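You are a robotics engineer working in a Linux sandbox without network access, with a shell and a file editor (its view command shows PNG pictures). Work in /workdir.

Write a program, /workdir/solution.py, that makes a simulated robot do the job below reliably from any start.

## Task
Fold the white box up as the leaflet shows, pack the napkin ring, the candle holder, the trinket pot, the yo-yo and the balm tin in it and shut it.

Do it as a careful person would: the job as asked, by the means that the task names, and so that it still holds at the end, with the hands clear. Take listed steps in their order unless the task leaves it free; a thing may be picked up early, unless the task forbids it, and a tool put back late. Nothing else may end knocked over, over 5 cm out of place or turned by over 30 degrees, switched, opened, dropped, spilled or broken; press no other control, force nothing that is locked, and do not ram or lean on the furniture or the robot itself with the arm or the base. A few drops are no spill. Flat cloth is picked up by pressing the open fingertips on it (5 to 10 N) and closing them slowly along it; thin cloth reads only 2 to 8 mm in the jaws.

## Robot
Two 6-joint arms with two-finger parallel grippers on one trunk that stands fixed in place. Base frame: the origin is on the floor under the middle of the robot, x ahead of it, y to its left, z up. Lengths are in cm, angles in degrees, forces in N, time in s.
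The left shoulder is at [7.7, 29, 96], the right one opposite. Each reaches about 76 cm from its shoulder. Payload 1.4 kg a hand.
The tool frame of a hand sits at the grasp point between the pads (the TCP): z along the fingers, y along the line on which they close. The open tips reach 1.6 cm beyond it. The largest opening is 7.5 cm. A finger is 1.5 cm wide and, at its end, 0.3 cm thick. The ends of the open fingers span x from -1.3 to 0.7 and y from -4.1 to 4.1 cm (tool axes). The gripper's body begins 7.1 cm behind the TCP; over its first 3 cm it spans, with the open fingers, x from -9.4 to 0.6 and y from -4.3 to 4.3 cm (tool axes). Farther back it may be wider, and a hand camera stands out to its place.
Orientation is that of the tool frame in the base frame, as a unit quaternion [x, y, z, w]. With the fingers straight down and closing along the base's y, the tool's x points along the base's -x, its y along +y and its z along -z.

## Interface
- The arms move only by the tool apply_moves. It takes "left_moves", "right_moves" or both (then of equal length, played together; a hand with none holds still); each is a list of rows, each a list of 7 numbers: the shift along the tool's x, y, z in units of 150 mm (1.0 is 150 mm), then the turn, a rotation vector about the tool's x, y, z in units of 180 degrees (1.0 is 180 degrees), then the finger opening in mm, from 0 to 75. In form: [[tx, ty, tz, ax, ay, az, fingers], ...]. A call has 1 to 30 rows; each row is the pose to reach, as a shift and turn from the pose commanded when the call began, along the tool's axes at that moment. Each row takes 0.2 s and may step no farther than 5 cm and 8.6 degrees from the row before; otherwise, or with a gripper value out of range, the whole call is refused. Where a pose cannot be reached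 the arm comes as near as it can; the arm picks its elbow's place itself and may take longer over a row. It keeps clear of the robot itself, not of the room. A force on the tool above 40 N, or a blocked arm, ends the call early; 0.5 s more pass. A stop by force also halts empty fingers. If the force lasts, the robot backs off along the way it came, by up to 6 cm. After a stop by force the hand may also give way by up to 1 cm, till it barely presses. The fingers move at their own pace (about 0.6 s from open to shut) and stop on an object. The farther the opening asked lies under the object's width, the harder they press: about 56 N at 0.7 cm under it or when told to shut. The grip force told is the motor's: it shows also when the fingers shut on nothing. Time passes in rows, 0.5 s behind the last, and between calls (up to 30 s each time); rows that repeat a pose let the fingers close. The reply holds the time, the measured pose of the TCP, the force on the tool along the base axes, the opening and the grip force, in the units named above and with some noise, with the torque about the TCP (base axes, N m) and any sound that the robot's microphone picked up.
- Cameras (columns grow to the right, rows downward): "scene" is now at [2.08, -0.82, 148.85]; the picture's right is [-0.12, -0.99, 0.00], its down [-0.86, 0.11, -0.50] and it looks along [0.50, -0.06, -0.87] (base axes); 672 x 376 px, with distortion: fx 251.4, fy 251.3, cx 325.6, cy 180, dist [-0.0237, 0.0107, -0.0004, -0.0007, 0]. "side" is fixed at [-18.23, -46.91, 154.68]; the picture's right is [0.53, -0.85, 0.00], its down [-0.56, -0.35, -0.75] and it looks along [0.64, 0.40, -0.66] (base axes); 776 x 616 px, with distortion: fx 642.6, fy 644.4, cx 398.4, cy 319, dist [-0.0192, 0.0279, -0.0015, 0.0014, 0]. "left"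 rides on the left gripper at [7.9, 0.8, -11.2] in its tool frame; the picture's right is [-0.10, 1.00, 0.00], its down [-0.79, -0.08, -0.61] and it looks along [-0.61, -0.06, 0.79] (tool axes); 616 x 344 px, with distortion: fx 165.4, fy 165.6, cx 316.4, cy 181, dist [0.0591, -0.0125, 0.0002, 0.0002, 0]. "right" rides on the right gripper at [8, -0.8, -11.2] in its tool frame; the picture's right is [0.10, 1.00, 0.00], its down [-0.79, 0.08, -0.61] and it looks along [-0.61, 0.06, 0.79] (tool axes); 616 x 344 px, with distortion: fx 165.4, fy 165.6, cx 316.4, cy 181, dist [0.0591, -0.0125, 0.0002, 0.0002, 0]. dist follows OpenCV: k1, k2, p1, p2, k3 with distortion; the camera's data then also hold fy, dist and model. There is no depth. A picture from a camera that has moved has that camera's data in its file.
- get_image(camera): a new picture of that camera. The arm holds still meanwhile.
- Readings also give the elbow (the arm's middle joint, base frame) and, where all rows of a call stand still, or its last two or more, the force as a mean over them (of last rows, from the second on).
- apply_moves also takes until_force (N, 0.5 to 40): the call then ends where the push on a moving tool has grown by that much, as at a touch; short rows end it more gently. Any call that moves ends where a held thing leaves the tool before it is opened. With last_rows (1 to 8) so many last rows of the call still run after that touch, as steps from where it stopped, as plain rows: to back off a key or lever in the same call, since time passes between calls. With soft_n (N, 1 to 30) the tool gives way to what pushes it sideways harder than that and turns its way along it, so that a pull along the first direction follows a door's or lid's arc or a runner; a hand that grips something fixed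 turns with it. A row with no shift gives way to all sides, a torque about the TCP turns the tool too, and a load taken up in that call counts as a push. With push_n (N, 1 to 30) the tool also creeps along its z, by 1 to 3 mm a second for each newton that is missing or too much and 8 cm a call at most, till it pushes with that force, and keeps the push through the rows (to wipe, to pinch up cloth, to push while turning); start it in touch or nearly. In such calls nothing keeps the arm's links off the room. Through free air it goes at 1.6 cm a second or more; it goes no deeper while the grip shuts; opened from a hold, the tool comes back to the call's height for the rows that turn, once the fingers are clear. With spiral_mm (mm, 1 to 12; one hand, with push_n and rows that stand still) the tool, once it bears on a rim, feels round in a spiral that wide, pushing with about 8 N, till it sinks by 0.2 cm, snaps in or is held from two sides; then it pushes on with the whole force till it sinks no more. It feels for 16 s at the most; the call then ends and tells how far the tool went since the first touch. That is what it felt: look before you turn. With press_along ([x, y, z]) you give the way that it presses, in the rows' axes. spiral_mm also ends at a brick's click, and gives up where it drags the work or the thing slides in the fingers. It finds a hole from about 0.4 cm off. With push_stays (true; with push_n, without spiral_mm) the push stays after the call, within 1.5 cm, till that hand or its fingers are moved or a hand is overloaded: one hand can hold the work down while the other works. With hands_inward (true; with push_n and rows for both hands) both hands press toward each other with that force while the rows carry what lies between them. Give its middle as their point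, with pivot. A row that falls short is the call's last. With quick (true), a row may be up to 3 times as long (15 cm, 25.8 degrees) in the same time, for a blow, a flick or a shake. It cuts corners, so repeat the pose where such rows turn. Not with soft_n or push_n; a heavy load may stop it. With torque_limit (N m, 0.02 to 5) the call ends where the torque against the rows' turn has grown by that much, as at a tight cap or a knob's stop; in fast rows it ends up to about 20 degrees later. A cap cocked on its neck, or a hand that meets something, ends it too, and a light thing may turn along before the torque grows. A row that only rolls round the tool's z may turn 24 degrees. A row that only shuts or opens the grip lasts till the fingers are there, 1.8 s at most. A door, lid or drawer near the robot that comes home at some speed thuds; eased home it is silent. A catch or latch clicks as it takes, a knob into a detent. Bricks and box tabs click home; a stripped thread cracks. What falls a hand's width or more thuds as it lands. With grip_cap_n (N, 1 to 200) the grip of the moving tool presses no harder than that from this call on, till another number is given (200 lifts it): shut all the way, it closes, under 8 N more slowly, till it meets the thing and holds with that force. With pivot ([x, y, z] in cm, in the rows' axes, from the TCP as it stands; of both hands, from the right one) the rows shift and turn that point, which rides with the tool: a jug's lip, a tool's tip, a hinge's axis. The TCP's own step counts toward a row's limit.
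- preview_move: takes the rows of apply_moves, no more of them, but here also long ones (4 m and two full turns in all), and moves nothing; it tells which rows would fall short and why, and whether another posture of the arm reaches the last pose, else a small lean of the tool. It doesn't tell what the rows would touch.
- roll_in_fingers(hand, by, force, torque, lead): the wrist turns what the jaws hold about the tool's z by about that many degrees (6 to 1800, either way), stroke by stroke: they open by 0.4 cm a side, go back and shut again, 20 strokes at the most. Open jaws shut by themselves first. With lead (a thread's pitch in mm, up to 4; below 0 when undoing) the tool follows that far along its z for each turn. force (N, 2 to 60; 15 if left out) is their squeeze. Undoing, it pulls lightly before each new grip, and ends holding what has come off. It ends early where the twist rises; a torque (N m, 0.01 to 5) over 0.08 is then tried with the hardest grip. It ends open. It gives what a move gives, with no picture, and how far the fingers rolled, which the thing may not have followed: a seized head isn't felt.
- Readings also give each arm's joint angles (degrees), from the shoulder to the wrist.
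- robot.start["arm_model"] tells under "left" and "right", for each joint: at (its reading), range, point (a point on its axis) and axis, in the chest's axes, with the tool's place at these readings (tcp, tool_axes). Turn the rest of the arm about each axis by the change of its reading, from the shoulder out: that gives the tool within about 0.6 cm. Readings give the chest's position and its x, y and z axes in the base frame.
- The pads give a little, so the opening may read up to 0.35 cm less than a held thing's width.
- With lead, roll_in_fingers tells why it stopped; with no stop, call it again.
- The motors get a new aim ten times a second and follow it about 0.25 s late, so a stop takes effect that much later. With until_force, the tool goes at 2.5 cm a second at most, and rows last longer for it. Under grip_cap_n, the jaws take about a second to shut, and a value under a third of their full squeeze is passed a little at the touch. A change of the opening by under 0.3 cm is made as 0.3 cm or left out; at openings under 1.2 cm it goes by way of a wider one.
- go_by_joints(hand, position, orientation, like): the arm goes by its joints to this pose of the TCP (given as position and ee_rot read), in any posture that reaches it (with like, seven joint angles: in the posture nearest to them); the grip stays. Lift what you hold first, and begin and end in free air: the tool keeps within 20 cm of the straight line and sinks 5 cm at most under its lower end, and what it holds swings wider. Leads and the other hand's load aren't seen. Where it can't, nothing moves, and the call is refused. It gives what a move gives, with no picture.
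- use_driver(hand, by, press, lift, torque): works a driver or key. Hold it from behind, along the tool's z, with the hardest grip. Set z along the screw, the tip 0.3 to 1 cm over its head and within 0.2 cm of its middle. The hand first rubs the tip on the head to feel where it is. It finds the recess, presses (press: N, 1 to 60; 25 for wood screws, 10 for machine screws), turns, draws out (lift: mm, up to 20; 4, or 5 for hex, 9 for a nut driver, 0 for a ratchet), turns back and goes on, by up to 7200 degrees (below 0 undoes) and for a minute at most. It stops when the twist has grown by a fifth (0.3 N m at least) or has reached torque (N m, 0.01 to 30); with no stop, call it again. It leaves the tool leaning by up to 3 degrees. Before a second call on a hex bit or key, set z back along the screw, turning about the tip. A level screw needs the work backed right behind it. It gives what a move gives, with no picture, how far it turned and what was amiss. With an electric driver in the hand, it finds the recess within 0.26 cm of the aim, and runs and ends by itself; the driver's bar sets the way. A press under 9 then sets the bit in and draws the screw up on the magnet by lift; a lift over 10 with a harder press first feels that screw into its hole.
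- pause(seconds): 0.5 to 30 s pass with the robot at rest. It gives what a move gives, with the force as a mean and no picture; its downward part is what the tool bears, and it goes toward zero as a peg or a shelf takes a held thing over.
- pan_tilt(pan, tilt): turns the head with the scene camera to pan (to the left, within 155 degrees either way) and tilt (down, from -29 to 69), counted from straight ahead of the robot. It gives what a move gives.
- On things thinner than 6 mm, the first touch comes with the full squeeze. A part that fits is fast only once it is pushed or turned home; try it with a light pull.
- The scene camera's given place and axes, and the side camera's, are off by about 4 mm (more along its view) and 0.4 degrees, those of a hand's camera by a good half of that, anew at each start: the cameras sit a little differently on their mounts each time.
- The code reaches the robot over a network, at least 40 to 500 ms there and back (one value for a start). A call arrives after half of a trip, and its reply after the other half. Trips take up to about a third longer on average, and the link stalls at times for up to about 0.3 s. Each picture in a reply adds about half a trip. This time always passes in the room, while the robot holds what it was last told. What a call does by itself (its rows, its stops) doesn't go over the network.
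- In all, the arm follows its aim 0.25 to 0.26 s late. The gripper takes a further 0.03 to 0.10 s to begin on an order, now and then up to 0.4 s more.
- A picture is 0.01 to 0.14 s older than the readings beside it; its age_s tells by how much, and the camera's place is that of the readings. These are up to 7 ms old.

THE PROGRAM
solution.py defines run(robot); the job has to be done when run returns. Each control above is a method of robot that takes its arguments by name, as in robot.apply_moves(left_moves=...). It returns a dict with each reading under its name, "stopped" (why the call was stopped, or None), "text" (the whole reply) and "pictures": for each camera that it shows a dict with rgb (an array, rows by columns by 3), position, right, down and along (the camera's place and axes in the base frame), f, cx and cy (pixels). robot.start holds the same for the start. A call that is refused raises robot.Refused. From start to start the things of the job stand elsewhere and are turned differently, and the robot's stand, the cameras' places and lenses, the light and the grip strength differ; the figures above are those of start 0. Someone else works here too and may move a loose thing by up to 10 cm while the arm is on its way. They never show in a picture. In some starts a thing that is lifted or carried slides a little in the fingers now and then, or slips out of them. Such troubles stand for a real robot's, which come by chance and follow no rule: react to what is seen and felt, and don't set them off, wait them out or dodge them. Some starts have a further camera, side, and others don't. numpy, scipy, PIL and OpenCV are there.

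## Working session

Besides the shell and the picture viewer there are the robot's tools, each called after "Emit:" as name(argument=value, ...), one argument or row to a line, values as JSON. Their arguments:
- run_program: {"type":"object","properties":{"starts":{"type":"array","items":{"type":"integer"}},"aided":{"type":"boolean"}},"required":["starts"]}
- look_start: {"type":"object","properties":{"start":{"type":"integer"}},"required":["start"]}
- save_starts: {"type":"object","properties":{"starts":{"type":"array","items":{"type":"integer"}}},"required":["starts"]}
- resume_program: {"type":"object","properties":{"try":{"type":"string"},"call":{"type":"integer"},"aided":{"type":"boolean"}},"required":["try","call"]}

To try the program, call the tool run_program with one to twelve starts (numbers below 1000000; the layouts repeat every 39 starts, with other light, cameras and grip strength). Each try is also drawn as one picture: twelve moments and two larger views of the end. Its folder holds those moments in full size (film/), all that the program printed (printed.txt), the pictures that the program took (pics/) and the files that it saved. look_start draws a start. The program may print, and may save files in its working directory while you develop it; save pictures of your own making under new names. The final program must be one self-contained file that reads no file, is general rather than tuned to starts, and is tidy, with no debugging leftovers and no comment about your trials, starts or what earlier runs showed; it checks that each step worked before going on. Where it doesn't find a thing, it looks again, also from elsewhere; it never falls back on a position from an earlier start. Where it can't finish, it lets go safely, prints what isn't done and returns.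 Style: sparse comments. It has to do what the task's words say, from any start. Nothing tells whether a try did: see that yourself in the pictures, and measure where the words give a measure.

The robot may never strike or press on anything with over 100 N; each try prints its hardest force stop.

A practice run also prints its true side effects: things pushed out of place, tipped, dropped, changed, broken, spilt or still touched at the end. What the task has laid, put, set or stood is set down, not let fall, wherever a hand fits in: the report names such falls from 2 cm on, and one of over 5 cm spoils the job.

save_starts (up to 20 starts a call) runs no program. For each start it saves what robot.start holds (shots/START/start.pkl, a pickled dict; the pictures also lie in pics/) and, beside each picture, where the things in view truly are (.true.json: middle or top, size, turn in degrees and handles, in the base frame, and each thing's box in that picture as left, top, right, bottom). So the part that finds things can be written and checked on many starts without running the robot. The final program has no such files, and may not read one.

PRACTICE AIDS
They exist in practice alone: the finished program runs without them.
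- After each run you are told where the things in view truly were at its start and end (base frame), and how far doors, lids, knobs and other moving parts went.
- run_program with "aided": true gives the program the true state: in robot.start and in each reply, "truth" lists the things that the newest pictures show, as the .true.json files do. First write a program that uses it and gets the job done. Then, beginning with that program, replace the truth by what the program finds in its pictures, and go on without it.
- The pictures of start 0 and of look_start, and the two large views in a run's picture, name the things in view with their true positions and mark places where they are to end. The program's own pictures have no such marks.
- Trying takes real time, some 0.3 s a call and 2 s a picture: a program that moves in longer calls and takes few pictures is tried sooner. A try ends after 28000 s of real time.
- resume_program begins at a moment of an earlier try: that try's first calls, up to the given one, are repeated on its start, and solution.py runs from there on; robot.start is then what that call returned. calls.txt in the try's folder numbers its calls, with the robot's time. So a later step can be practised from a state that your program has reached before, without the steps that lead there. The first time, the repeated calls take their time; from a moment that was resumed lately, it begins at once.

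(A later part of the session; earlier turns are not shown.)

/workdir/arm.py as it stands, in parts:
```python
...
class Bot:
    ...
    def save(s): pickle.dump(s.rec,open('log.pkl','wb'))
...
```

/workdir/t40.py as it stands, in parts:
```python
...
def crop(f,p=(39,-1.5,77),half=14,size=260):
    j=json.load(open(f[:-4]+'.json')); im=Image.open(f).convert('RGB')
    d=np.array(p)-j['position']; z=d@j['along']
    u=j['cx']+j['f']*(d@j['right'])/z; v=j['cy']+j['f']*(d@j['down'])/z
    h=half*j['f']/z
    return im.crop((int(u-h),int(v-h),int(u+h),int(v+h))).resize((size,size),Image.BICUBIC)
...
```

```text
truly, at the start (base frame, cm): white box middle [33.7, 33.7, 74.1], turned 33.0 degrees; napkin ring middle [46.0, -10.2, 75.0], turned -109.0 degrees; white box inside top [33.6, 33.8, 74.3], turned 33.0 degrees; candle holder middle [45.9, 1.9, 75.0], turned 81.0 degrees; trinket pot middle [22.9, 7.9, 75.1], turned 69.0 degrees; yo-yo middle [36.3, -10.1, 75.1], turned -22.0 degrees; balm tin middle [56.2, -1.1, 74.9], turned 165.0 degrees; white box left front ear middle [30.9, 19.3, 74.1], turned to -0.0 degrees (shut 90.0, open 0.0); white box wall top middle [41.0, 22.5, 74.1], turned to -0.0 degrees (shut 90.0, open 0.0); white box front wall middle [39.4, 24.9, 74.1], turned to -0.0 degrees (shut 90.0, open 0.0); white box inner wall middle [42.5, 20.1, 74.1], turned to -0.0 degrees (shut 90.0, open 0.0); white box left side middle [25.2, 28.1, 74.1], turned to 0.0 degrees (shut 90.0, open 0.0); white box right front ear middle [48.0, 30.4, 74.1], turned to -0.0 degrees (shut 90.0, open 0.0); white box right side middle [42.3, 39.2, 74.1], turned to -0.0 degrees (shut 90.0, open 0.0); white box left back ear middle [19.5, 36.9, 74.1], turned to 0.0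 degrees (shut 90.0, open 0.0); white box back wall middle [28.1, 42.5, 74.1], turned to -0.0 degrees (shut 90.0, open 0.0)
truly, at the end (base frame, cm): white box middle [38.9, -2.0, 74.1], turned -2.0 degrees; napkin ring middle [35.0, -4.8, 75.3], turned -55.0 degrees; white box inside top [38.9, -1.8, 74.3], turned -2.0 degrees; candle holder middle [42.7, -5.4, 75.3], turned 137.0 degrees; trinket pot middle [38.5, -0.5, 75.4], turned 15.0 degrees; yo-yo middle [35.2, 3.2, 75.4], turned 30.0 degrees; balm tin middle [42.6, 2.9, 75.2], turned -142.0 degrees; white box wall top middle [38.5, -9.6, 79.2], turned to 91.4 degrees (shut 90.0, open 0.0); white box left front ear middle [33.8, -9.4, 76.7], turned to 89.6 degrees (shut 90.0, open 0.0); white box front wall middle [38.5, -9.9, 76.7], turned to 89.5 degrees (shut 90.0, open 0.0); white box inner wall middle [38.5, -9.2, 76.7], turned to 89.1 degrees (shut 90.0, open 0.0); white box lid flap middle [38.6, -8.8, 77.1], turned to 85.6 degrees (shut 90.0, open 0.0)
truly, parts that move: white box left front ear turns from 90 (shut) to 0 (open) degrees: -0 at the start, -72.3 to 163.2 on the way, 89.6 at the end; white box wall top turns from 90 (shut) to 0 (open) degrees: -0 at the start, -0.7 to 91.4 on the way, 91.4 at the end; white box front wall turns from 90 (shut) to 0 (open) degrees: -0 at the start, -0.2 to 90.5 on the way, 89.5 at the end; white box inner wall turns from 90 (shut) to 0 (open) degrees: -0 at the start, -0 to 126.3 on the way, 89.1 at the end; white box left side turns from 90 (shut) to 0 (open) degrees: 0 at the start, 0 to 159.3 on the way, 89.3 at the end; white box right front ear turns from 90 (shut) to 0 (open) degrees: -0 at the start, -70.8 to 165.7 on the way, 89.6 at the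 end; white box right side turns from 90 (shut) to 0 (open) degrees: -0 at the start, -0 to 159 on the way, 89.2 at the end; white box left back ear turns from 90 (shut) to 0 (open) degrees: 0 at the start, -72.3 to 163 on the way, 89.5 at the end
The box is folded, packed and shut.

start 277: the program ran to its end; ended at 1197 s after 709 calls; force stops 0; side effects: none; picture: runs/082_start277/film.png
truly, at the start (base frame, cm): white box middle [44.5, 25.2, 74.1], turned 37.0 degrees; napkin ring middle [41.9, -13.8, 75.0], turned -27.0 degrees; white box inside top [44.4, 25.4, 74.3], turned 37.0 degrees; candle holder middle [55.2, -9.6, 75.0], turned -18.0 degrees; trinket pot middle [31.6, 4.7, 75.1], turned -36.0 degrees; yo-yo middle [39.9, 2.4, 75.1], turned -169.0 degrees; balm tin middle [29.6, -9.2, 74.9], turned -145.0 degrees; white box left side middle [36.4, 19.0, 74.1], turned to -0.0 degrees (shut 90.0, open 0.0); white box left back ear middle [30.0, 27.4, 74.1], turned to 0.0 degrees (shut 90.0, open 0.0); white box left front ear middle [42.7, 10.7, 74.1], turned to -0.0 degrees (shut 90.0, open 0.0); white box back wall middle [38.1, 33.6, 74.1], turned to -0.0 degrees (shut 90.0, open 0.0); white box front wall middle [50.8, 16.9, 74.1], turned to -0.0 degrees (shut 90.0, open 0.0); white box wall top middle [52.6, 14.6, 74.1], turned to -0.0 degrees (shut 90.0, open 0.0); white box left lid wing middle [24.6, 36.2, 74.1], turned to 0.0 degrees (shut 90.0, open 0.0); white box inner wall middle [54.3, 12.3, 74.1], turned to -0.0 degrees (shut 90.0, open 0.0); white box right side middle [52.6, 31.4, 74.1], turned to -0.0 degrees (shut 90.0, open 0.0)
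truly, at the end (base frame, cm): white box middle [38.7, -1.5, 74.1], turned 3.0 degrees; napkin ring middle [34.9, -5.4, 75.3], turned 42.0 degrees; white box inside top [38.7, -1.4, 74.3], turned 3.0 degrees; candle holder middle [43.1, -4.2, 75.3], turned 59.0 degrees; trinket pot middle [38.2, -0.9, 75.4], turned 3.0 degrees; yo-yo middle [35.0, 2.9, 75.4], turned -124.0 degrees; balm tin middle [42.3, 3.2, 75.2], turned -110.0 degrees; white box left front ear middle [34.4, -9.4, 76.7], turned to 89.6 degrees (shut 90.0, open 0.0); white box wall top middle [39.2, -9.1, 79.2], turned to 91.6 degrees (shut 90.0, open 0.0)
truly, parts that move: white box left side turns from 90 (shut) to 0 (open) degrees: -0 at the start, -0 to 158.3 on the way, 89.4 at the end; white box left back ear turns from 90 (shut) to 0 (open) degrees: 0 at the start, -68.9 to 164.8 on the way, 89.4 at the end; white box left front ear turns from 90 (shut) to 0 (open) degrees: -0 at the start, -68.9 to 163.3 on the way, 89.6 at the end; white box back wall turns from 90 (shut) to 0 (open) degrees: -0 at the start, -0.9 to 90.5 on the way, 87.8 at the end; white box front wall turns from 90 (shut) to 0 (open) degrees: -0 at the start, -0.2 to 90.5 on the way, 89.5 at the end; white box wall top turns from 90 (shut) to 0 (open) degrees: -0 at the start, -0.5 to 91.8 on the way, 91.6 at the end; white box left lid wing turns from 90 (shut) to 0 (open) degrees: 0 at the start, 0 to 172 on the way, 92.8 at the end; white box inner wall turns from 90 (shut) to 0 (open) degrees: -0 at the start, -0 to 127.8 on the way, 88.7 at the end
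The box is folded, packed and shut.
```

```bash
cd /workdir; ls *.png | head -80
```

```text
m40.png
m41.png
```

View /workdir/runs/082_start303/film.png

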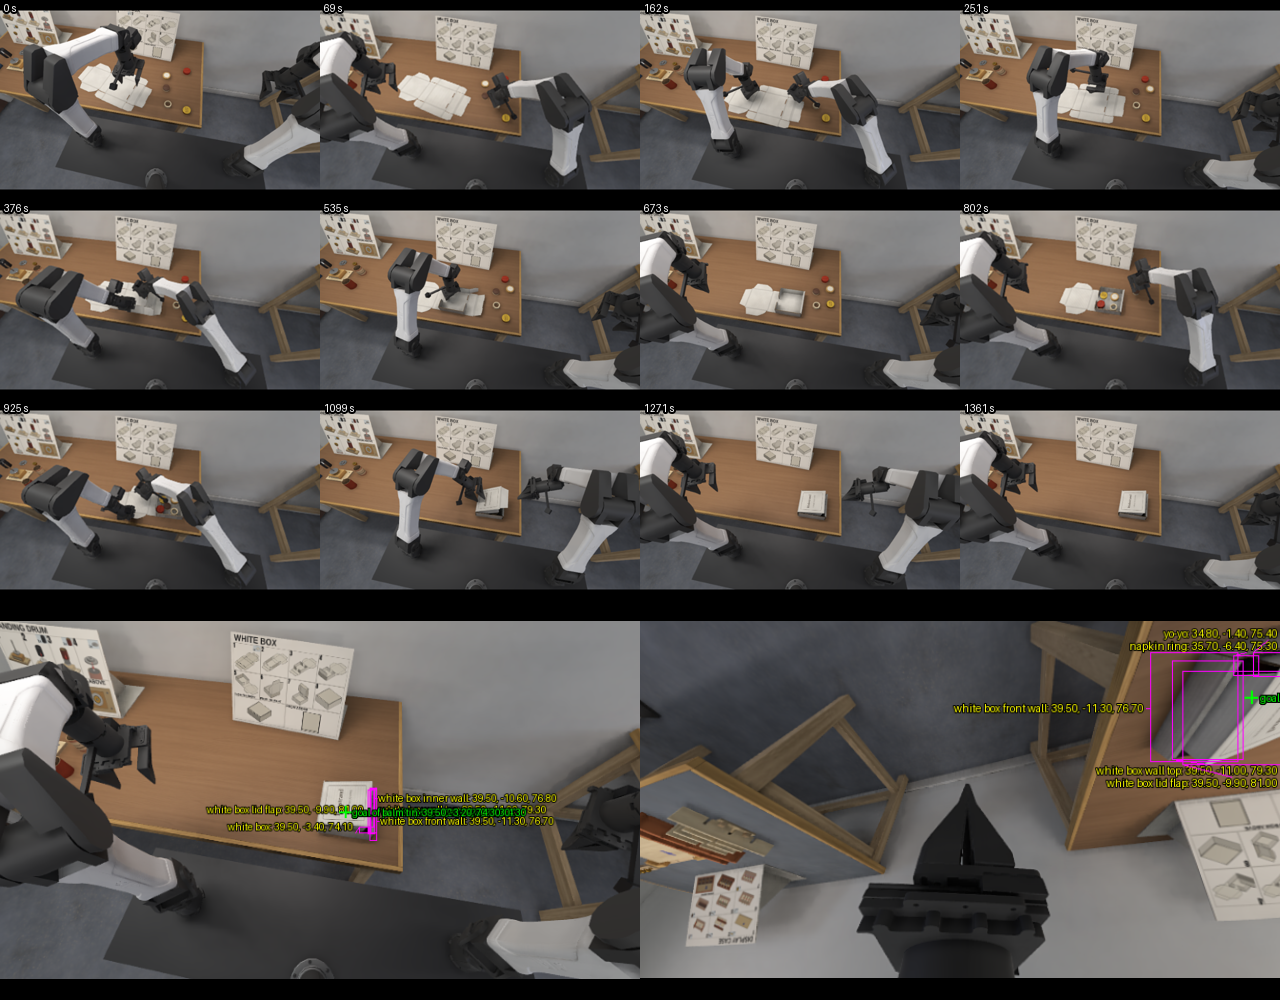

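```bash
cd /workdir && cat src/74_pack.py src/77_close.py
```

```text
# ---------------------------------------------------------------- packing

# the four corners of the box and its middle, with the tilt at which the tapered fingers clear the walls there
BERTHS = [(1, 1, 33), (-1, 1, 33), (1, -1, 21), (-1, -1, 21), (0, 0, 27)]
TILTS = {name: tilt for name, (_, _, tilt) in zip(THINGS, BERTHS)}
SEARCHES = [((34, -12, 20), lean(20, 0)), ((29, -24, 17), lean(10, -30)), ((28, -4, 17), lean(45, -30)),
            ((40, 2, 20), lean(30, 20)), ((50, -14, 18), lean(15, 30))]


def bearing(arm, p):
    return np.degrees(np.arctan2(p[1] - 30 * SIDE[arm.hand], p[0] - 6))


class Packer(Folder):
    def locate(self, names):
        """Find things from the head, and from the right hand where that fails."""
        self.park(*self.arms)
        feet = self.room.feet[self.box.distance(self.room.feet) > 1.5]
        for outlook in (None, *SEARCHES):
            if names and outlook:
                self.right.swing(np.add(outlook[0], Z * TABLE), outlook[1], grip=75, hold=2)
            if names:
                view = self.view('right' if outlook else 'scene')
                names = [name for name in names if not self.see(view, name, feet)]
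        if names:
            raise Failed('I cannot find the ' + ' and the '.join(names))

    def see(self, view, name, feet, least=.42):
        foot, score = spot(view, name, feet)
        if score > least:
            self.things[name] = foot = pinpoint(view, name, foot)
        DEV.thing(name, foot, score, view.told[0])  #D
        return score > least

    def look_inside(self, *new):
        """Note where in the box the things lie; true if the new ones are among them."""
        self.hover(self.right, *self.box.pose(0, 0, 0, lean(90, 29)), grip=75, height=11)
        self.look('right')
        feet = self.box.c + cuboid(np.arange(-5.4, 5.5, .3), np.arange(-5.4, 5.5, .3), [CARD]) @ self.box.B.T
        for name in (*new, *self.packed):
            foot, score = spot(self.views[-1], name, feet)
            if score > .3:
                self.packed[name] = self.box.local(foot)
            DEV.thing(name, foot, score, 'inside')  #D
        return all(name in self.packed for name in new)

    def grip_pose(self, name, foot, azimuth, tilt):
        return foot + Z * (THINGS[name][1] - 1), lean(azimuth, tilt)

    def best_grip(self, name, foot, arms, tilts, turns=range(-135, 136, 15)):
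        """The easiest way for the open fingers to stand around a thing at foot: arm, azimuth and tilt."""
        feet = {**self.things, **{n: self.box.at(*p) for n, p in self.packed.items()}}
        others, width = [item for item in feet.items() if item[0] != name], min(7.5, 2 * THINGS[name][0] + 1.5)
        ways = [(abs(tilt - 25) / 12 + abs(turn) / 60 + 2 * (arm is self.left), arm, bearing(arm, foot) + turn, tilt)
                for arm in arms for tilt in tilts for turn in turns]
        best = .15, None
        for _, arm, azimuth, tilt in sorted(ways, key=lambda way: way[0]):
            p, R = self.grip_pose(name, foot, azimuth, tilt)
            gap = self.clearance(arm, p, R, width, others)
            if gap > best[0]:
                gap = min(gap, arm.bend(p, R) / 30 - 1)
            if gap > best[0] and self.clearance(arm, *self.above(arm, p, R, 9), 7.5) > .3:
                best = gap, (arm, azimuth, tilt)
                if gap > .7:
                    break
        return best[1]

    def holds(self, arm, name):
        return abs(arm.width - 2 * THINGS[name][0] + .1) < .5

    def pick(self, name, arm, azimuth, tilt):
        DEV.step(f'pick {name} {arm.hand} {azimuth:.0f} {tilt}')  #D
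        was, width = self.things.pop(name), min(75, 20 * THINGS[name][0] + 15)
        near = was + cuboid(np.arange(-13, 13, .4), np.arange(-13, 13, .4), [0.])
        for _ in range(2):
            self.hover(arm, *self.grip_pose(name, was, azimuth, tilt), grip=75)
            view = self.view(arm.hand)
            # in the hand's shadow it matches poorly, which will do if it is just where it was
            if not (self.see(view, name, near[self.box.distance(near) > 1.5])
                    or self.see(view, name, near[np.linalg.norm(near - was, axis=1) < 1.3], .14)):
                raise Moved(f'the {name} is not where it was')
            off, was = np.linalg.norm(self.things[name] - was), self.things[name]
            if off > 3.5:
                raise Moved(f'the {name} has moved')
            if off < 1.5:
                break
        p, R = self.grip_pose(name, self.things.pop(name), azimuth, tilt)
        arm.move((p + Z * 2.3, R), grip=width, step=2, hold=2, cap=15)
        arm.true_up()
        arm.to(p, step=.8, hold=1)
        arm.move(grip=0, hold=7)
        DEV.say('gripped', arms=[arm])  #D
        if not self.holds(arm, name):
            raise Moved(f'the {name} is not in the fingers')
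        self.carried = arm, p, R

    def carry(self, arm, name, foot, azimuth, tilt):
        """Bring the held thing to foot, low but for where walls are in the way; set it down and open the jaws a little."""
        p, R = self.grip_pose(name, foot, azimuth, tilt)
        low = TABLE + THINGS[name][1] - 1
        start, held = self.above(arm, *arm.aim, low - TABLE + 3.2)
        shares = np.linspace(0, 1, 41)
        line = start + (p - start) * [1, 1, 0] * shares[:, None]
        walled = np.flatnonzero(self.box.distance(line, standing=True) < 6.5)
        k = max(0, walled[0] - 1) if len(walled) else 20
        half, over = held @ turned(turn_of(held.T @ R) * shares[k]), self.above(arm, p, R, low - TABLE + (6.6 if len(walled) else 3.2))
        for way in ([(start, held), (line[k], half)], [(np.r_[line[k, :2], over[0][2]], half), over], [(p + Z * 1.1, R)]):
            arm.move(*way, step=2, turn=5, hold=2)
            DEV.say('carry', arms=[arm])  #D
            if not self.holds(arm, name):
                self.carried, self.dropped = None, name
                raise Moved(f'the {name} has slipped out')
            arm.true_up()
        self.carried = self.dropped = None
        arm.to(p, step=.4, hold=2)
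        DEV.thing(name, foot, 0, 'down')  #D
        arm.move(grip=20 * THINGS[name][0] + 5, hold=4)

    def new_place(self, name, arm, tilt, fits):
        """The nearest bare place that fits and where the right hand can take a thing again, and the azimuth to set it down with."""
        feet = self.room.feet[(self.room.inland[self.room.cell(self.room.feet)] > 4) & (self.room.feet[:, 0] > 28)][::3]
        apart = np.min([np.linalg.norm(feet - p, axis=1) for n, p in self.things.items() if n != name] + [np.full(len(feet), 9)], 0)
        cost = np.linalg.norm(feet - self.things[name], axis=1) + 5 * (9 - apart)
        good = (apart > 6) & fits(feet) & (np.linalg.norm(feet[:, :2] - [6, -30], axis=1) < 54)
        for foot in feet[good][np.argsort(cost[good])][:240:4]:
            down = self.best_grip(name, foot, [arm], [tilt], range(-90, 91, 30))
            if down and self.best_grip(name, foot, [self.right], [TILTS[name]], range(-90, 91, 30)):
                return foot, down[1]
        return None

    def shift(self, name, fits):
        """Move a thing to a place that fits; false if there is none."""
        for arms in (self.arms, [self.right], [self.left]):
            way = self.best_grip(name, self.things[name], arms, (22, 10, 0, 32, 40, 47, -15, -30, -37))
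            place = way and self.new_place(name, way[0], way[2], fits)
            if place:
                break
        else:
            return False
        (arm, _, tilt), (foot, azimuth) = way, place
        self.park(*(other for other in self.arms if other is not arm))
        self.pick(name, *way)
        DEV.step(f'shift {name} to {foot[:2]}')  #D
        self.carry(arm, name, foot, azimuth, tilt)
        self.things[name] = foot
        arm.move(grip=min(75, 20 * THINGS[name][0] + 15), hold=1)
        self.rise(arm)
        return True

    def berth(self, radius):
        """The first free place that leaves room for the flap, or else the top of what lies there: spot, side and tilt."""
        def overlap(at):
            return max((THINGS[n][0] + radius - np.linalg.norm(p - at) for n, p in self.packed.items()), default=0)

        options = []
        for sx, sy, tilt in BERTHS:
            at = np.array([(4.7 - radius) * sx, {-1: radius / 2 - 4.4, 0: .7, 1: 7 - radius}[sy], CARD])
            if not sx:
                at = min(at + cuboid(np.linspace(-.6, .6, 7), np.linspace(-.6, .6, 7), [0.]), key=overlap)
            way = sx if overlap(at + X * sx * 1.8) < .3 else 0
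            options.append((at, way, tilt, 0) if overlap(at) < .6 else (at + Z * 2.2, 0, tilt, 9 - overlap(at)))
        return min(options, key=lambda option: option[3])[:3]

    def can_retake(self, name):
        """What has slipped into the box is set down anew if the fingers fit around it."""
        foot = self.box.at(*self.packed[name])
        if self.best_grip(name, foot, [self.right], (22, 10, 0, 32)):
            self.things[name] = foot
            del self.packed[name]
        return name in self.things

    def pack(self, name):
        """The fingers don't fit into a corner, so a thing is set down short of it and pushed there."""
        arm, box, radius = self.right, self.box, THINGS[name][0]
        at, sx, tilt = self.berth(radius)
        if not self.best_grip(name, self.things[name], [arm], [tilt]):
            self.shift(name, lambda feet: box.distance(feet) > 8)
        way = self.best_grip(name, self.things[name], [arm], [tilt, TILTS[name]])
        if way is None:
            raise Failed(f'I cannot reach the {name}')
        self.pick(name, *way)
        DEV.step('pack ' + name)  #D
        self.carry(arm, name, box.at(*at), box.yaw + 90, way[2])
        if sx:
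            for tilt in way[2] + np.arange(0, 13, 3):
                R = box.B @ rot(Y, -19 * sx) @ lean(90, tilt)
                p = box.at(sx * (8.65 - 3 * radius), at[1], 1.2) - R[:, 1] * sx * (radius + .25)
                if arm.bend(p, R) > 55:
                    break
            arm.move((p, R), step=.3, turn=3, hold=2)
            arm.move((p - box.B @ X * .25 * sx + Z * .3, R), self.above(arm, *box.pose(*at[:2], 3.5, lean(90, way[2])), 7), step=1)
        if not self.look_inside(name):
            raise Moved(f'the {name} is not in the box')

    def push_off(self, x, y, R, narrow, wide):
        """Slip a finger down along the inside of a wall, and open the jaws."""
        arm, box = self.right, self.box
        DEV.step(f'push off {x:.1f} {y:.1f}', 'front', 'rim', 'inner')  #D
        self.hover(arm, *box.pose(x, y, 3.6, R), grip=35, height=10)
        self.check_box('right')
        arm.move(box.pose(x, y, 6.5, R), step=2, hold=2, cap=200)
        arm.true_up()
        arm.to(box.at(x, y, 3.6), step=1, hold=1)
        arm.move(grip=narrow, hold=5)
        arm.to(box.at(x, y, 1.4), step=.5, hold=2)
        DEV.say('down', 'front', 'rim', 'inner', arms=[arm])  #D
        arm.move(grip=wide, hold=4)
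        DEV.say('open', 'front', 'rim', 'inner', arms=[arm])  #D
        self.rise(arm)

    def clear_walls(self):
        """The flap and the wings need a gap between the things and the walls."""
        def overhangs():
            for name, (x, y, _) in self.packed.items():
                radius, wing = THINGS[name][0], self.box.a['wing R' if x > 0 else 'wing L']
                yield radius - y - 6.1, (x - 1.6 * np.sign(x), -7.55, roll(0, 25), 12, 29)
                yield radius + abs(x) - 7.3 + .075 * (wing - 90), (7.65 * np.sign(x), y - 2.1 * np.sign(y), lean(90, 25), 5, 23)

        self.park(self.left)
        for _ in range(4):
            self.look_inside()
            overhang, push = max(overhangs(), key=lambda item: item[0])
            if overhang < 0:
                break
            self.push_off(*push)


# ---------------------------------------------------------------- shutting

LID_OUTLOOK = 0, -14, 14, roll(55)


class Closer(Packer):
    def behind_lid(self, back, lid, r=4.8):
        return self.box.on('lid', 0, 13.02 + r, -.2, back=back, lid=lid)

    def look_at_lid(self, states):
        """From above a lid ajar looks shut, so the right hand looks along it too. The first state is the likeliest."""
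        def fitting(angles):
            box, seen = copy.deepcopy(self.box), [copy.copy(view) for view in views]
            box.a['back'], box.a['lid'], box.a['flap'] = angles
            fit(seen, box, np.r_[1, 1, 2, [3 if name in ('back', 'lid', 'flap') else 1 for name in NAMES[1:]]], [8, 5, 3, 2, 2])
            return outline_support(seen, box) * (1.1 if angles is states[0] else 1), box

        views, support, box = [self.view('scene'), self.view('right')], 0, self.box
        for _ in range(2):
            support, box = max((support, box), *map(fitting, states), key=lambda result: result[0])
            log('   lid', support, *[f"{box.a[n]:.0f} ({DEV.now(n)})" for n in ('back', 'lid', 'flap')])  #D
            if support < 60:
                self.look('scene', loose={'back': (-4, 100)})
                raise Moved('the box has moved')
            self.box.c, self.box.yaw = box.c, box.yaw
        self.box.a.update({name: box.a[name] for name in ('back', 'lid', 'flap')})

    def find_lid(self):
        self.park(self.left)
        self.hover(self.right, *self.box.pose(*LID_OUTLOOK), grip=0, height=14)
        ajar = (0, 0), (16, 2), (40, 8), (57, 5), (55, 25), (52, 52), (70, 52), (90, 58), (90, 70)
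        self.look_at_lid([(88, 92, 87), (88, 86, 92), (88, 79, 96)] + [(*lid, flap) for lid in ajar for flap in (30, 49, 66)])

    def lift_lid(self):
        """Lift back wall and lid by the flap, so that a finger fits under them."""
        arm, box = self.left, self.box
        DEV.step('lift', 'flap', 'lid', 'back')  #D

        def pinch(share, out=2.4):
            back, lid, flap = 42 * share, 28 * share, box.a['flap'] - 8 * share
            return box.on('flap', 0, 27.8 + out, back=back, lid=lid, flap=flap), box.B @ roll(back + lid + flap - 90, 25)

        self.hover(arm, *pinch(0, 8), grip=25)
        self.look('left', loose={'flap': (box.a['flap'] - 14, box.a['flap'] + 14)})
        arm.move(pinch(0, 8), pinch(0, 5.5), hold=2, cap=10)
        arm.true_up()
        arm.move(pinch(0), step=.8)
        arm.move(grip=0, hold=6)
        DEV.say('pinched', 'flap', arms=[arm])  #D
        if not .1 < arm.width < 1:
            raise Failed('the flap is not in the fingers')
        arm.move(*map(pinch, np.linspace(.1, 1, 10)), step=1.2, turn=4, hold=2)
        DEV.say('lifted', 'back', 'lid', 'flap', arms=[arm])  #D
        arm.move(*map(pinch, np.linspace(.9, .5, 5)), step=1.5, turn=5)
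        arm.move(grip=30, hold=3)
        arm.move(pinch(.47, 7))
        box.a.update(back=16, lid=2, flap=box.a['flap'] - 1)

    def raise_lid(self):
        """Stand the back wall up once, so that it stays half way, and remain behind the lid."""
        arm, box = self.left, self.box
        DEV.step('raise', 'flap', 'lid', 'back', 'wing L', 'wing R')  #D
        arm.trim = np.zeros(6)
        arm.move(box.pose(0, 35, 12, roll(-30)), box.pose(0, 33, 3, roll(-55)), grip=0, cap=200)
        arm.move(box.pose(0, 25, 2, roll(-57)), box.pose(0, 23, 6, roll(-64)), box.pose(0, 21, 9, roll(-68)), step=1.2)
        arm.move(box.pose(0, 15, 12, roll(-68)), box.pose(0, 11, 10.5, roll(-65)), step=1.2, hold=1, force=box.B @ [0, -3, 0])
        arm.move((self.behind_lid(66, 29, 4.5), box.B @ roll(-62)), (self.behind_lid(80, 32, 4.5), box.B @ roll(-60)),
                 step=.6, hold=2, force=box.B @ [0, -5, -1])
        DEV.say('up', 'back', 'lid')  #D
        arm.move((self.behind_lid(50, 18, 4.5), box.B @ roll(-65)), step=1, hold=1, force=NOTHING)
        box.a.update(back=57, lid=3)

    def straddle(self, slope):
        """One fingertip on the back wall and one on the lid, which rises by slope."""
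        top, low = self.behind_lid(90, 90 - slope), self.box.at(0, 8.1, 4.2)
        _, y, z = (top - low) @ self.box.B
        return (top + low) / 2, self.box.B @ roll(np.degrees(np.arctan2(-z, -y))), 10 * math.hypot(y, z)

    def bring_lid_over(self):
        """The right fingers keep the box from sliding while the left ones tip the lid over it."""
        left, right, box = self.left, self.right, self.box
        DEV.step('over', 'flap', 'lid', 'back', 'front', 'wing L', 'wing R')  #D

        def pose(back, lid, swing, width):
            R = box.B @ roll(-swing)
            return self.behind_lid(back, lid) + R[:, 1] * width / 2, R, width * 10

        self.rise(right)
        right.move(box.pose(0, -13, 10, roll(40)), box.pose(0, -10.5, 4.2, roll(55)), step=2, hold=2)
        right.true_up()
        right.to(box.at(0, -8.3, 4.2), step=.6, hold=1)
        left.move(*(pose(50, 14, 65, width) for width in (1.5, 3, 4.5, 6)), step=.5, hold=1)
        for stage, down in (((85, 25, 60, 6.6), 1), ((90, 42, 56, 6.6), 2), ((90, 55, 47, 6), 3)):
            self.play({left: left.plan(pose(*stage), step=.6, turn=3, hold=2, force=box.B @ [0, -3, -down]),
                       right: right.plan(hold=2, force=box.B @ [0, 3, 0])})
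            DEV.say(stage, 'back', 'lid')  #D
        left.move(self.straddle(31), step=.5, turn=3, hold=2, force=box.B @ [0, -4, -3])
        self.play({left: left.plan(hold=2, force=box.B @ [0, -1, -3]),
                   right: right.plan(box.pose(0, -13, 6, roll(55)), box.pose(*LID_OUTLOOK), hold=2, force=NOTHING)})
        self.look_at_lid([(*lid, box.a['flap']) for lid in ((90, 58), (90, 40), (86, 68), (88, 80))])

    def tuck(self):
        """The right jaws bend the flap under and take the lid down, the left ones push back and finish."""
        left, right, box = self.left, self.right, self.box
        DEV.step('tuck', 'flap', 'lid', 'back', 'front', 'wing L', 'wing R')  #D
        slope, rest, R = 180 - box.a['back'] - box.a['lid'], box.a['flap'], box.B @ roll(55)

        def at_flap(slope, flap, off=.15):
            return box.on('flap', 0, 30.3, -off, back=90, lid=90 - slope, flap=flap) + R[:, 1] * 1.5, R

        def push(slope, flap, left_slope, down=0):
            size = min(.5 * (flap - rest), crease_moment(.5, flap)) / 2.5
            c, s = cos_sin(slope)
            self.play({left: left.plan(self.straddle(left_slope), step=.3, turn=2, hold=3, force=box.B @ [0, -size * c, -3]),
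                       right: right.plan(at_flap(slope, flap), step=.3, hold=3, force=box.B @ [0, c, -.7 * s] * size - Z * down)})
            DEV.say(f'e{slope:.0f} f{flap:.0f}', 'back', 'lid', 'flap')  #D

        if not 20 < slope < 42:
            raise Failed('the lid does not come over')
        right.move(at_flap(slope, rest, 1.2), grip=30, hold=2)
        right.true_up()
        right.contact = TIP - Y * 1.5
        for flap in (rest, 75, 95, 112):
            push(slope, max(flap, rest), 31)
        for stage in ((22, 110, 25, 1), (17, 107, 20, 2), (14, 104, 16, 3), (12, 102, 13, 3)):
            push(*stage)
        self.play({left: left.plan(hold=4, force=box.B @ [0, -2, -6]),
                   right: right.plan((at_flap(12, 90, 1.5)[0] + Z * .3, R), step=.3, hold=2, force=NOTHING)})
        DEV.say('let go', 'back', 'lid', 'flap')  #D
        right.move(box.pose(0, -11, 11, roll(45)), grip=0)
        left.move(self.straddle(3), step=.3, turn=2, hold=3, force=box.B @ [0, -2, -7])
        DEV.say('down', 'back', 'lid', 'flap')  #D
        box.a.update(lid=88, flap=90)

    def press_lid(self):
        left, right, box = self.left, self.right, self.box
        DEV.step('press', 'flap', 'lid', 'back', 'front', 'rim', 'inner', 'wing L', 'wing R')  #D
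        right.contact = TIP
        right.move(box.pose(0, -5.3, 10, roll(30)), grip=0, hold=2)
        right.true_up()
        for z in (8.8, 8, 7.2, 6.5, 5.9, 5.3):
            right.to(box.at(0, -5.3, z), step=.5, hold=2)
            DEV.say(f'z{z}', 'back', 'lid', 'flap', arms=[right])  #D
            blocked = right.pose()[0][2] - right.aim[0][2] > .55
            if blocked:
                right.to(box.at(0, -5.3, 12), step=1)
                break
        DEV.say('pressed', 'back', 'lid', 'flap')  #D
        if left.force.any():
            left.move(force=NOTHING, hold=1)
            left.move((left.aim[0] + box.B @ [0, 2, 3], left.aim[1]), box.pose(0, 18, 14, roll(-20)))
        if blocked:
            raise Failed('something is under the lid')
        box.a.update(back=89, lid=91, flap=89)

    def press_rim(self):
        """Towing the box by its front wall works the tabs up a little."""
        arm, box, R = self.right, self.box, rot(Y, -5) @ lean(90, -4)
        DEV.step('rim', 'flap', 'lid', 'back', 'front', 'rim', 'inner')  #D
        arm.move(box.pose(0, -7.55, 11, R), box.pose(0, -7.55, 7.2, R), hold=2)
        arm.true_up()
        arm.to(box.at(0, -7.55, 5.6), step=.3)
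        arm.press(26, hold=4)
        DEV.say('press', 'front', 'rim', 'inner', arms=[arm])  #D
        arm.top_up(29)
        DEV.say('top up', 'front', 'rim', 'inner', arms=[arm])  #D
```

```bash
cd /workdir && ls runs/082_start303/pics | grep png | sort -n | awk -F_ '$1>520' | tr '\n' ' '; echo; sed -n '1,3p;640,804p' runs/082_start303/calls.txt | cut -c1-110 | awk 'NR<4 || /get_image|park|joints/' | head -70
```

```text
525_right.png 527_right.png 539_right.png 541_right.png 545_scene.png 547_scene.png 553_left.png 565_left.png 578_left.png 591_right.png 596_left.png 617_left.png 622_right.png 627_left.png 647_left.png 650_left.png 664_left.png 669_right.png 671_right.png 680_right.png 683_right.png 688_left.png 712_scene.png 713_right.png 739_scene.png 740_right.png 743_right.png 762_scene.png 763_right.png 789_scene.png 790_right.png 800_scene.png 801_right.png 812_scene.png 813_right.png 824_scene.png 825_right.png 836_scene.png 837_right.png 
1 2.1 s apply_moves
2 3.6 s apply_moves
3 4.8 s pan_tilt
642 1041.3 s get_image
647 1047.2 s get_image
670 1099.4 s get_image
671 1099.7 s get_image
697 1149.0 s get_image
698 1149.2 s get_image
701 1160.4 s get_image
720 1199.8 s get_image
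721 1200.0 s get_image
747 1248.6 s get_image
748 1248.9 s get_image
758 1270.7 s get_image
759 1270.9 s get_image
770 1294.4 s get_image
771 1294.7 s get_image
782 1317.7 s get_image
783 1318.0 s get_image
794 1341.1 s get_image
795 1341.3 s get_image
```

```bash
cd /workdir && cat > mont.py <<'E'
import sys,os
from PIL import Image, ImageDraw
d=sys.argv[1]; fs=sys.argv[2:]
n=3 if len(fs)>4 else 2
W,H=(520,290) if n==3 else (770,430)
out=Image.new('RGB',(W*n,H*((len(fs)+n-1)//n)))
for i,f in enumerate(fs):
    im=Image.open(f'{d}/pics/{f}.png').convert('RGB')
    if 'scene' not in f: im=im.crop((140,0,496,199))
    else: im=im.crop((300,110,568,260))
    im=im.resize((W,H),Image.BICUBIC); ImageDraw.Draw(im).text((4,4),f,fill='yellow')
    out.paste(im,(W*(i%n),H*(i//n)))
out.save('m.png')
E
python3 mont.py runs/082_start303 541_right 591_right 622_right 664_left 669_right 671_right 680_right 683_right 688_left 712_scene 713_right 739_scene
```

```text
(no output)
```

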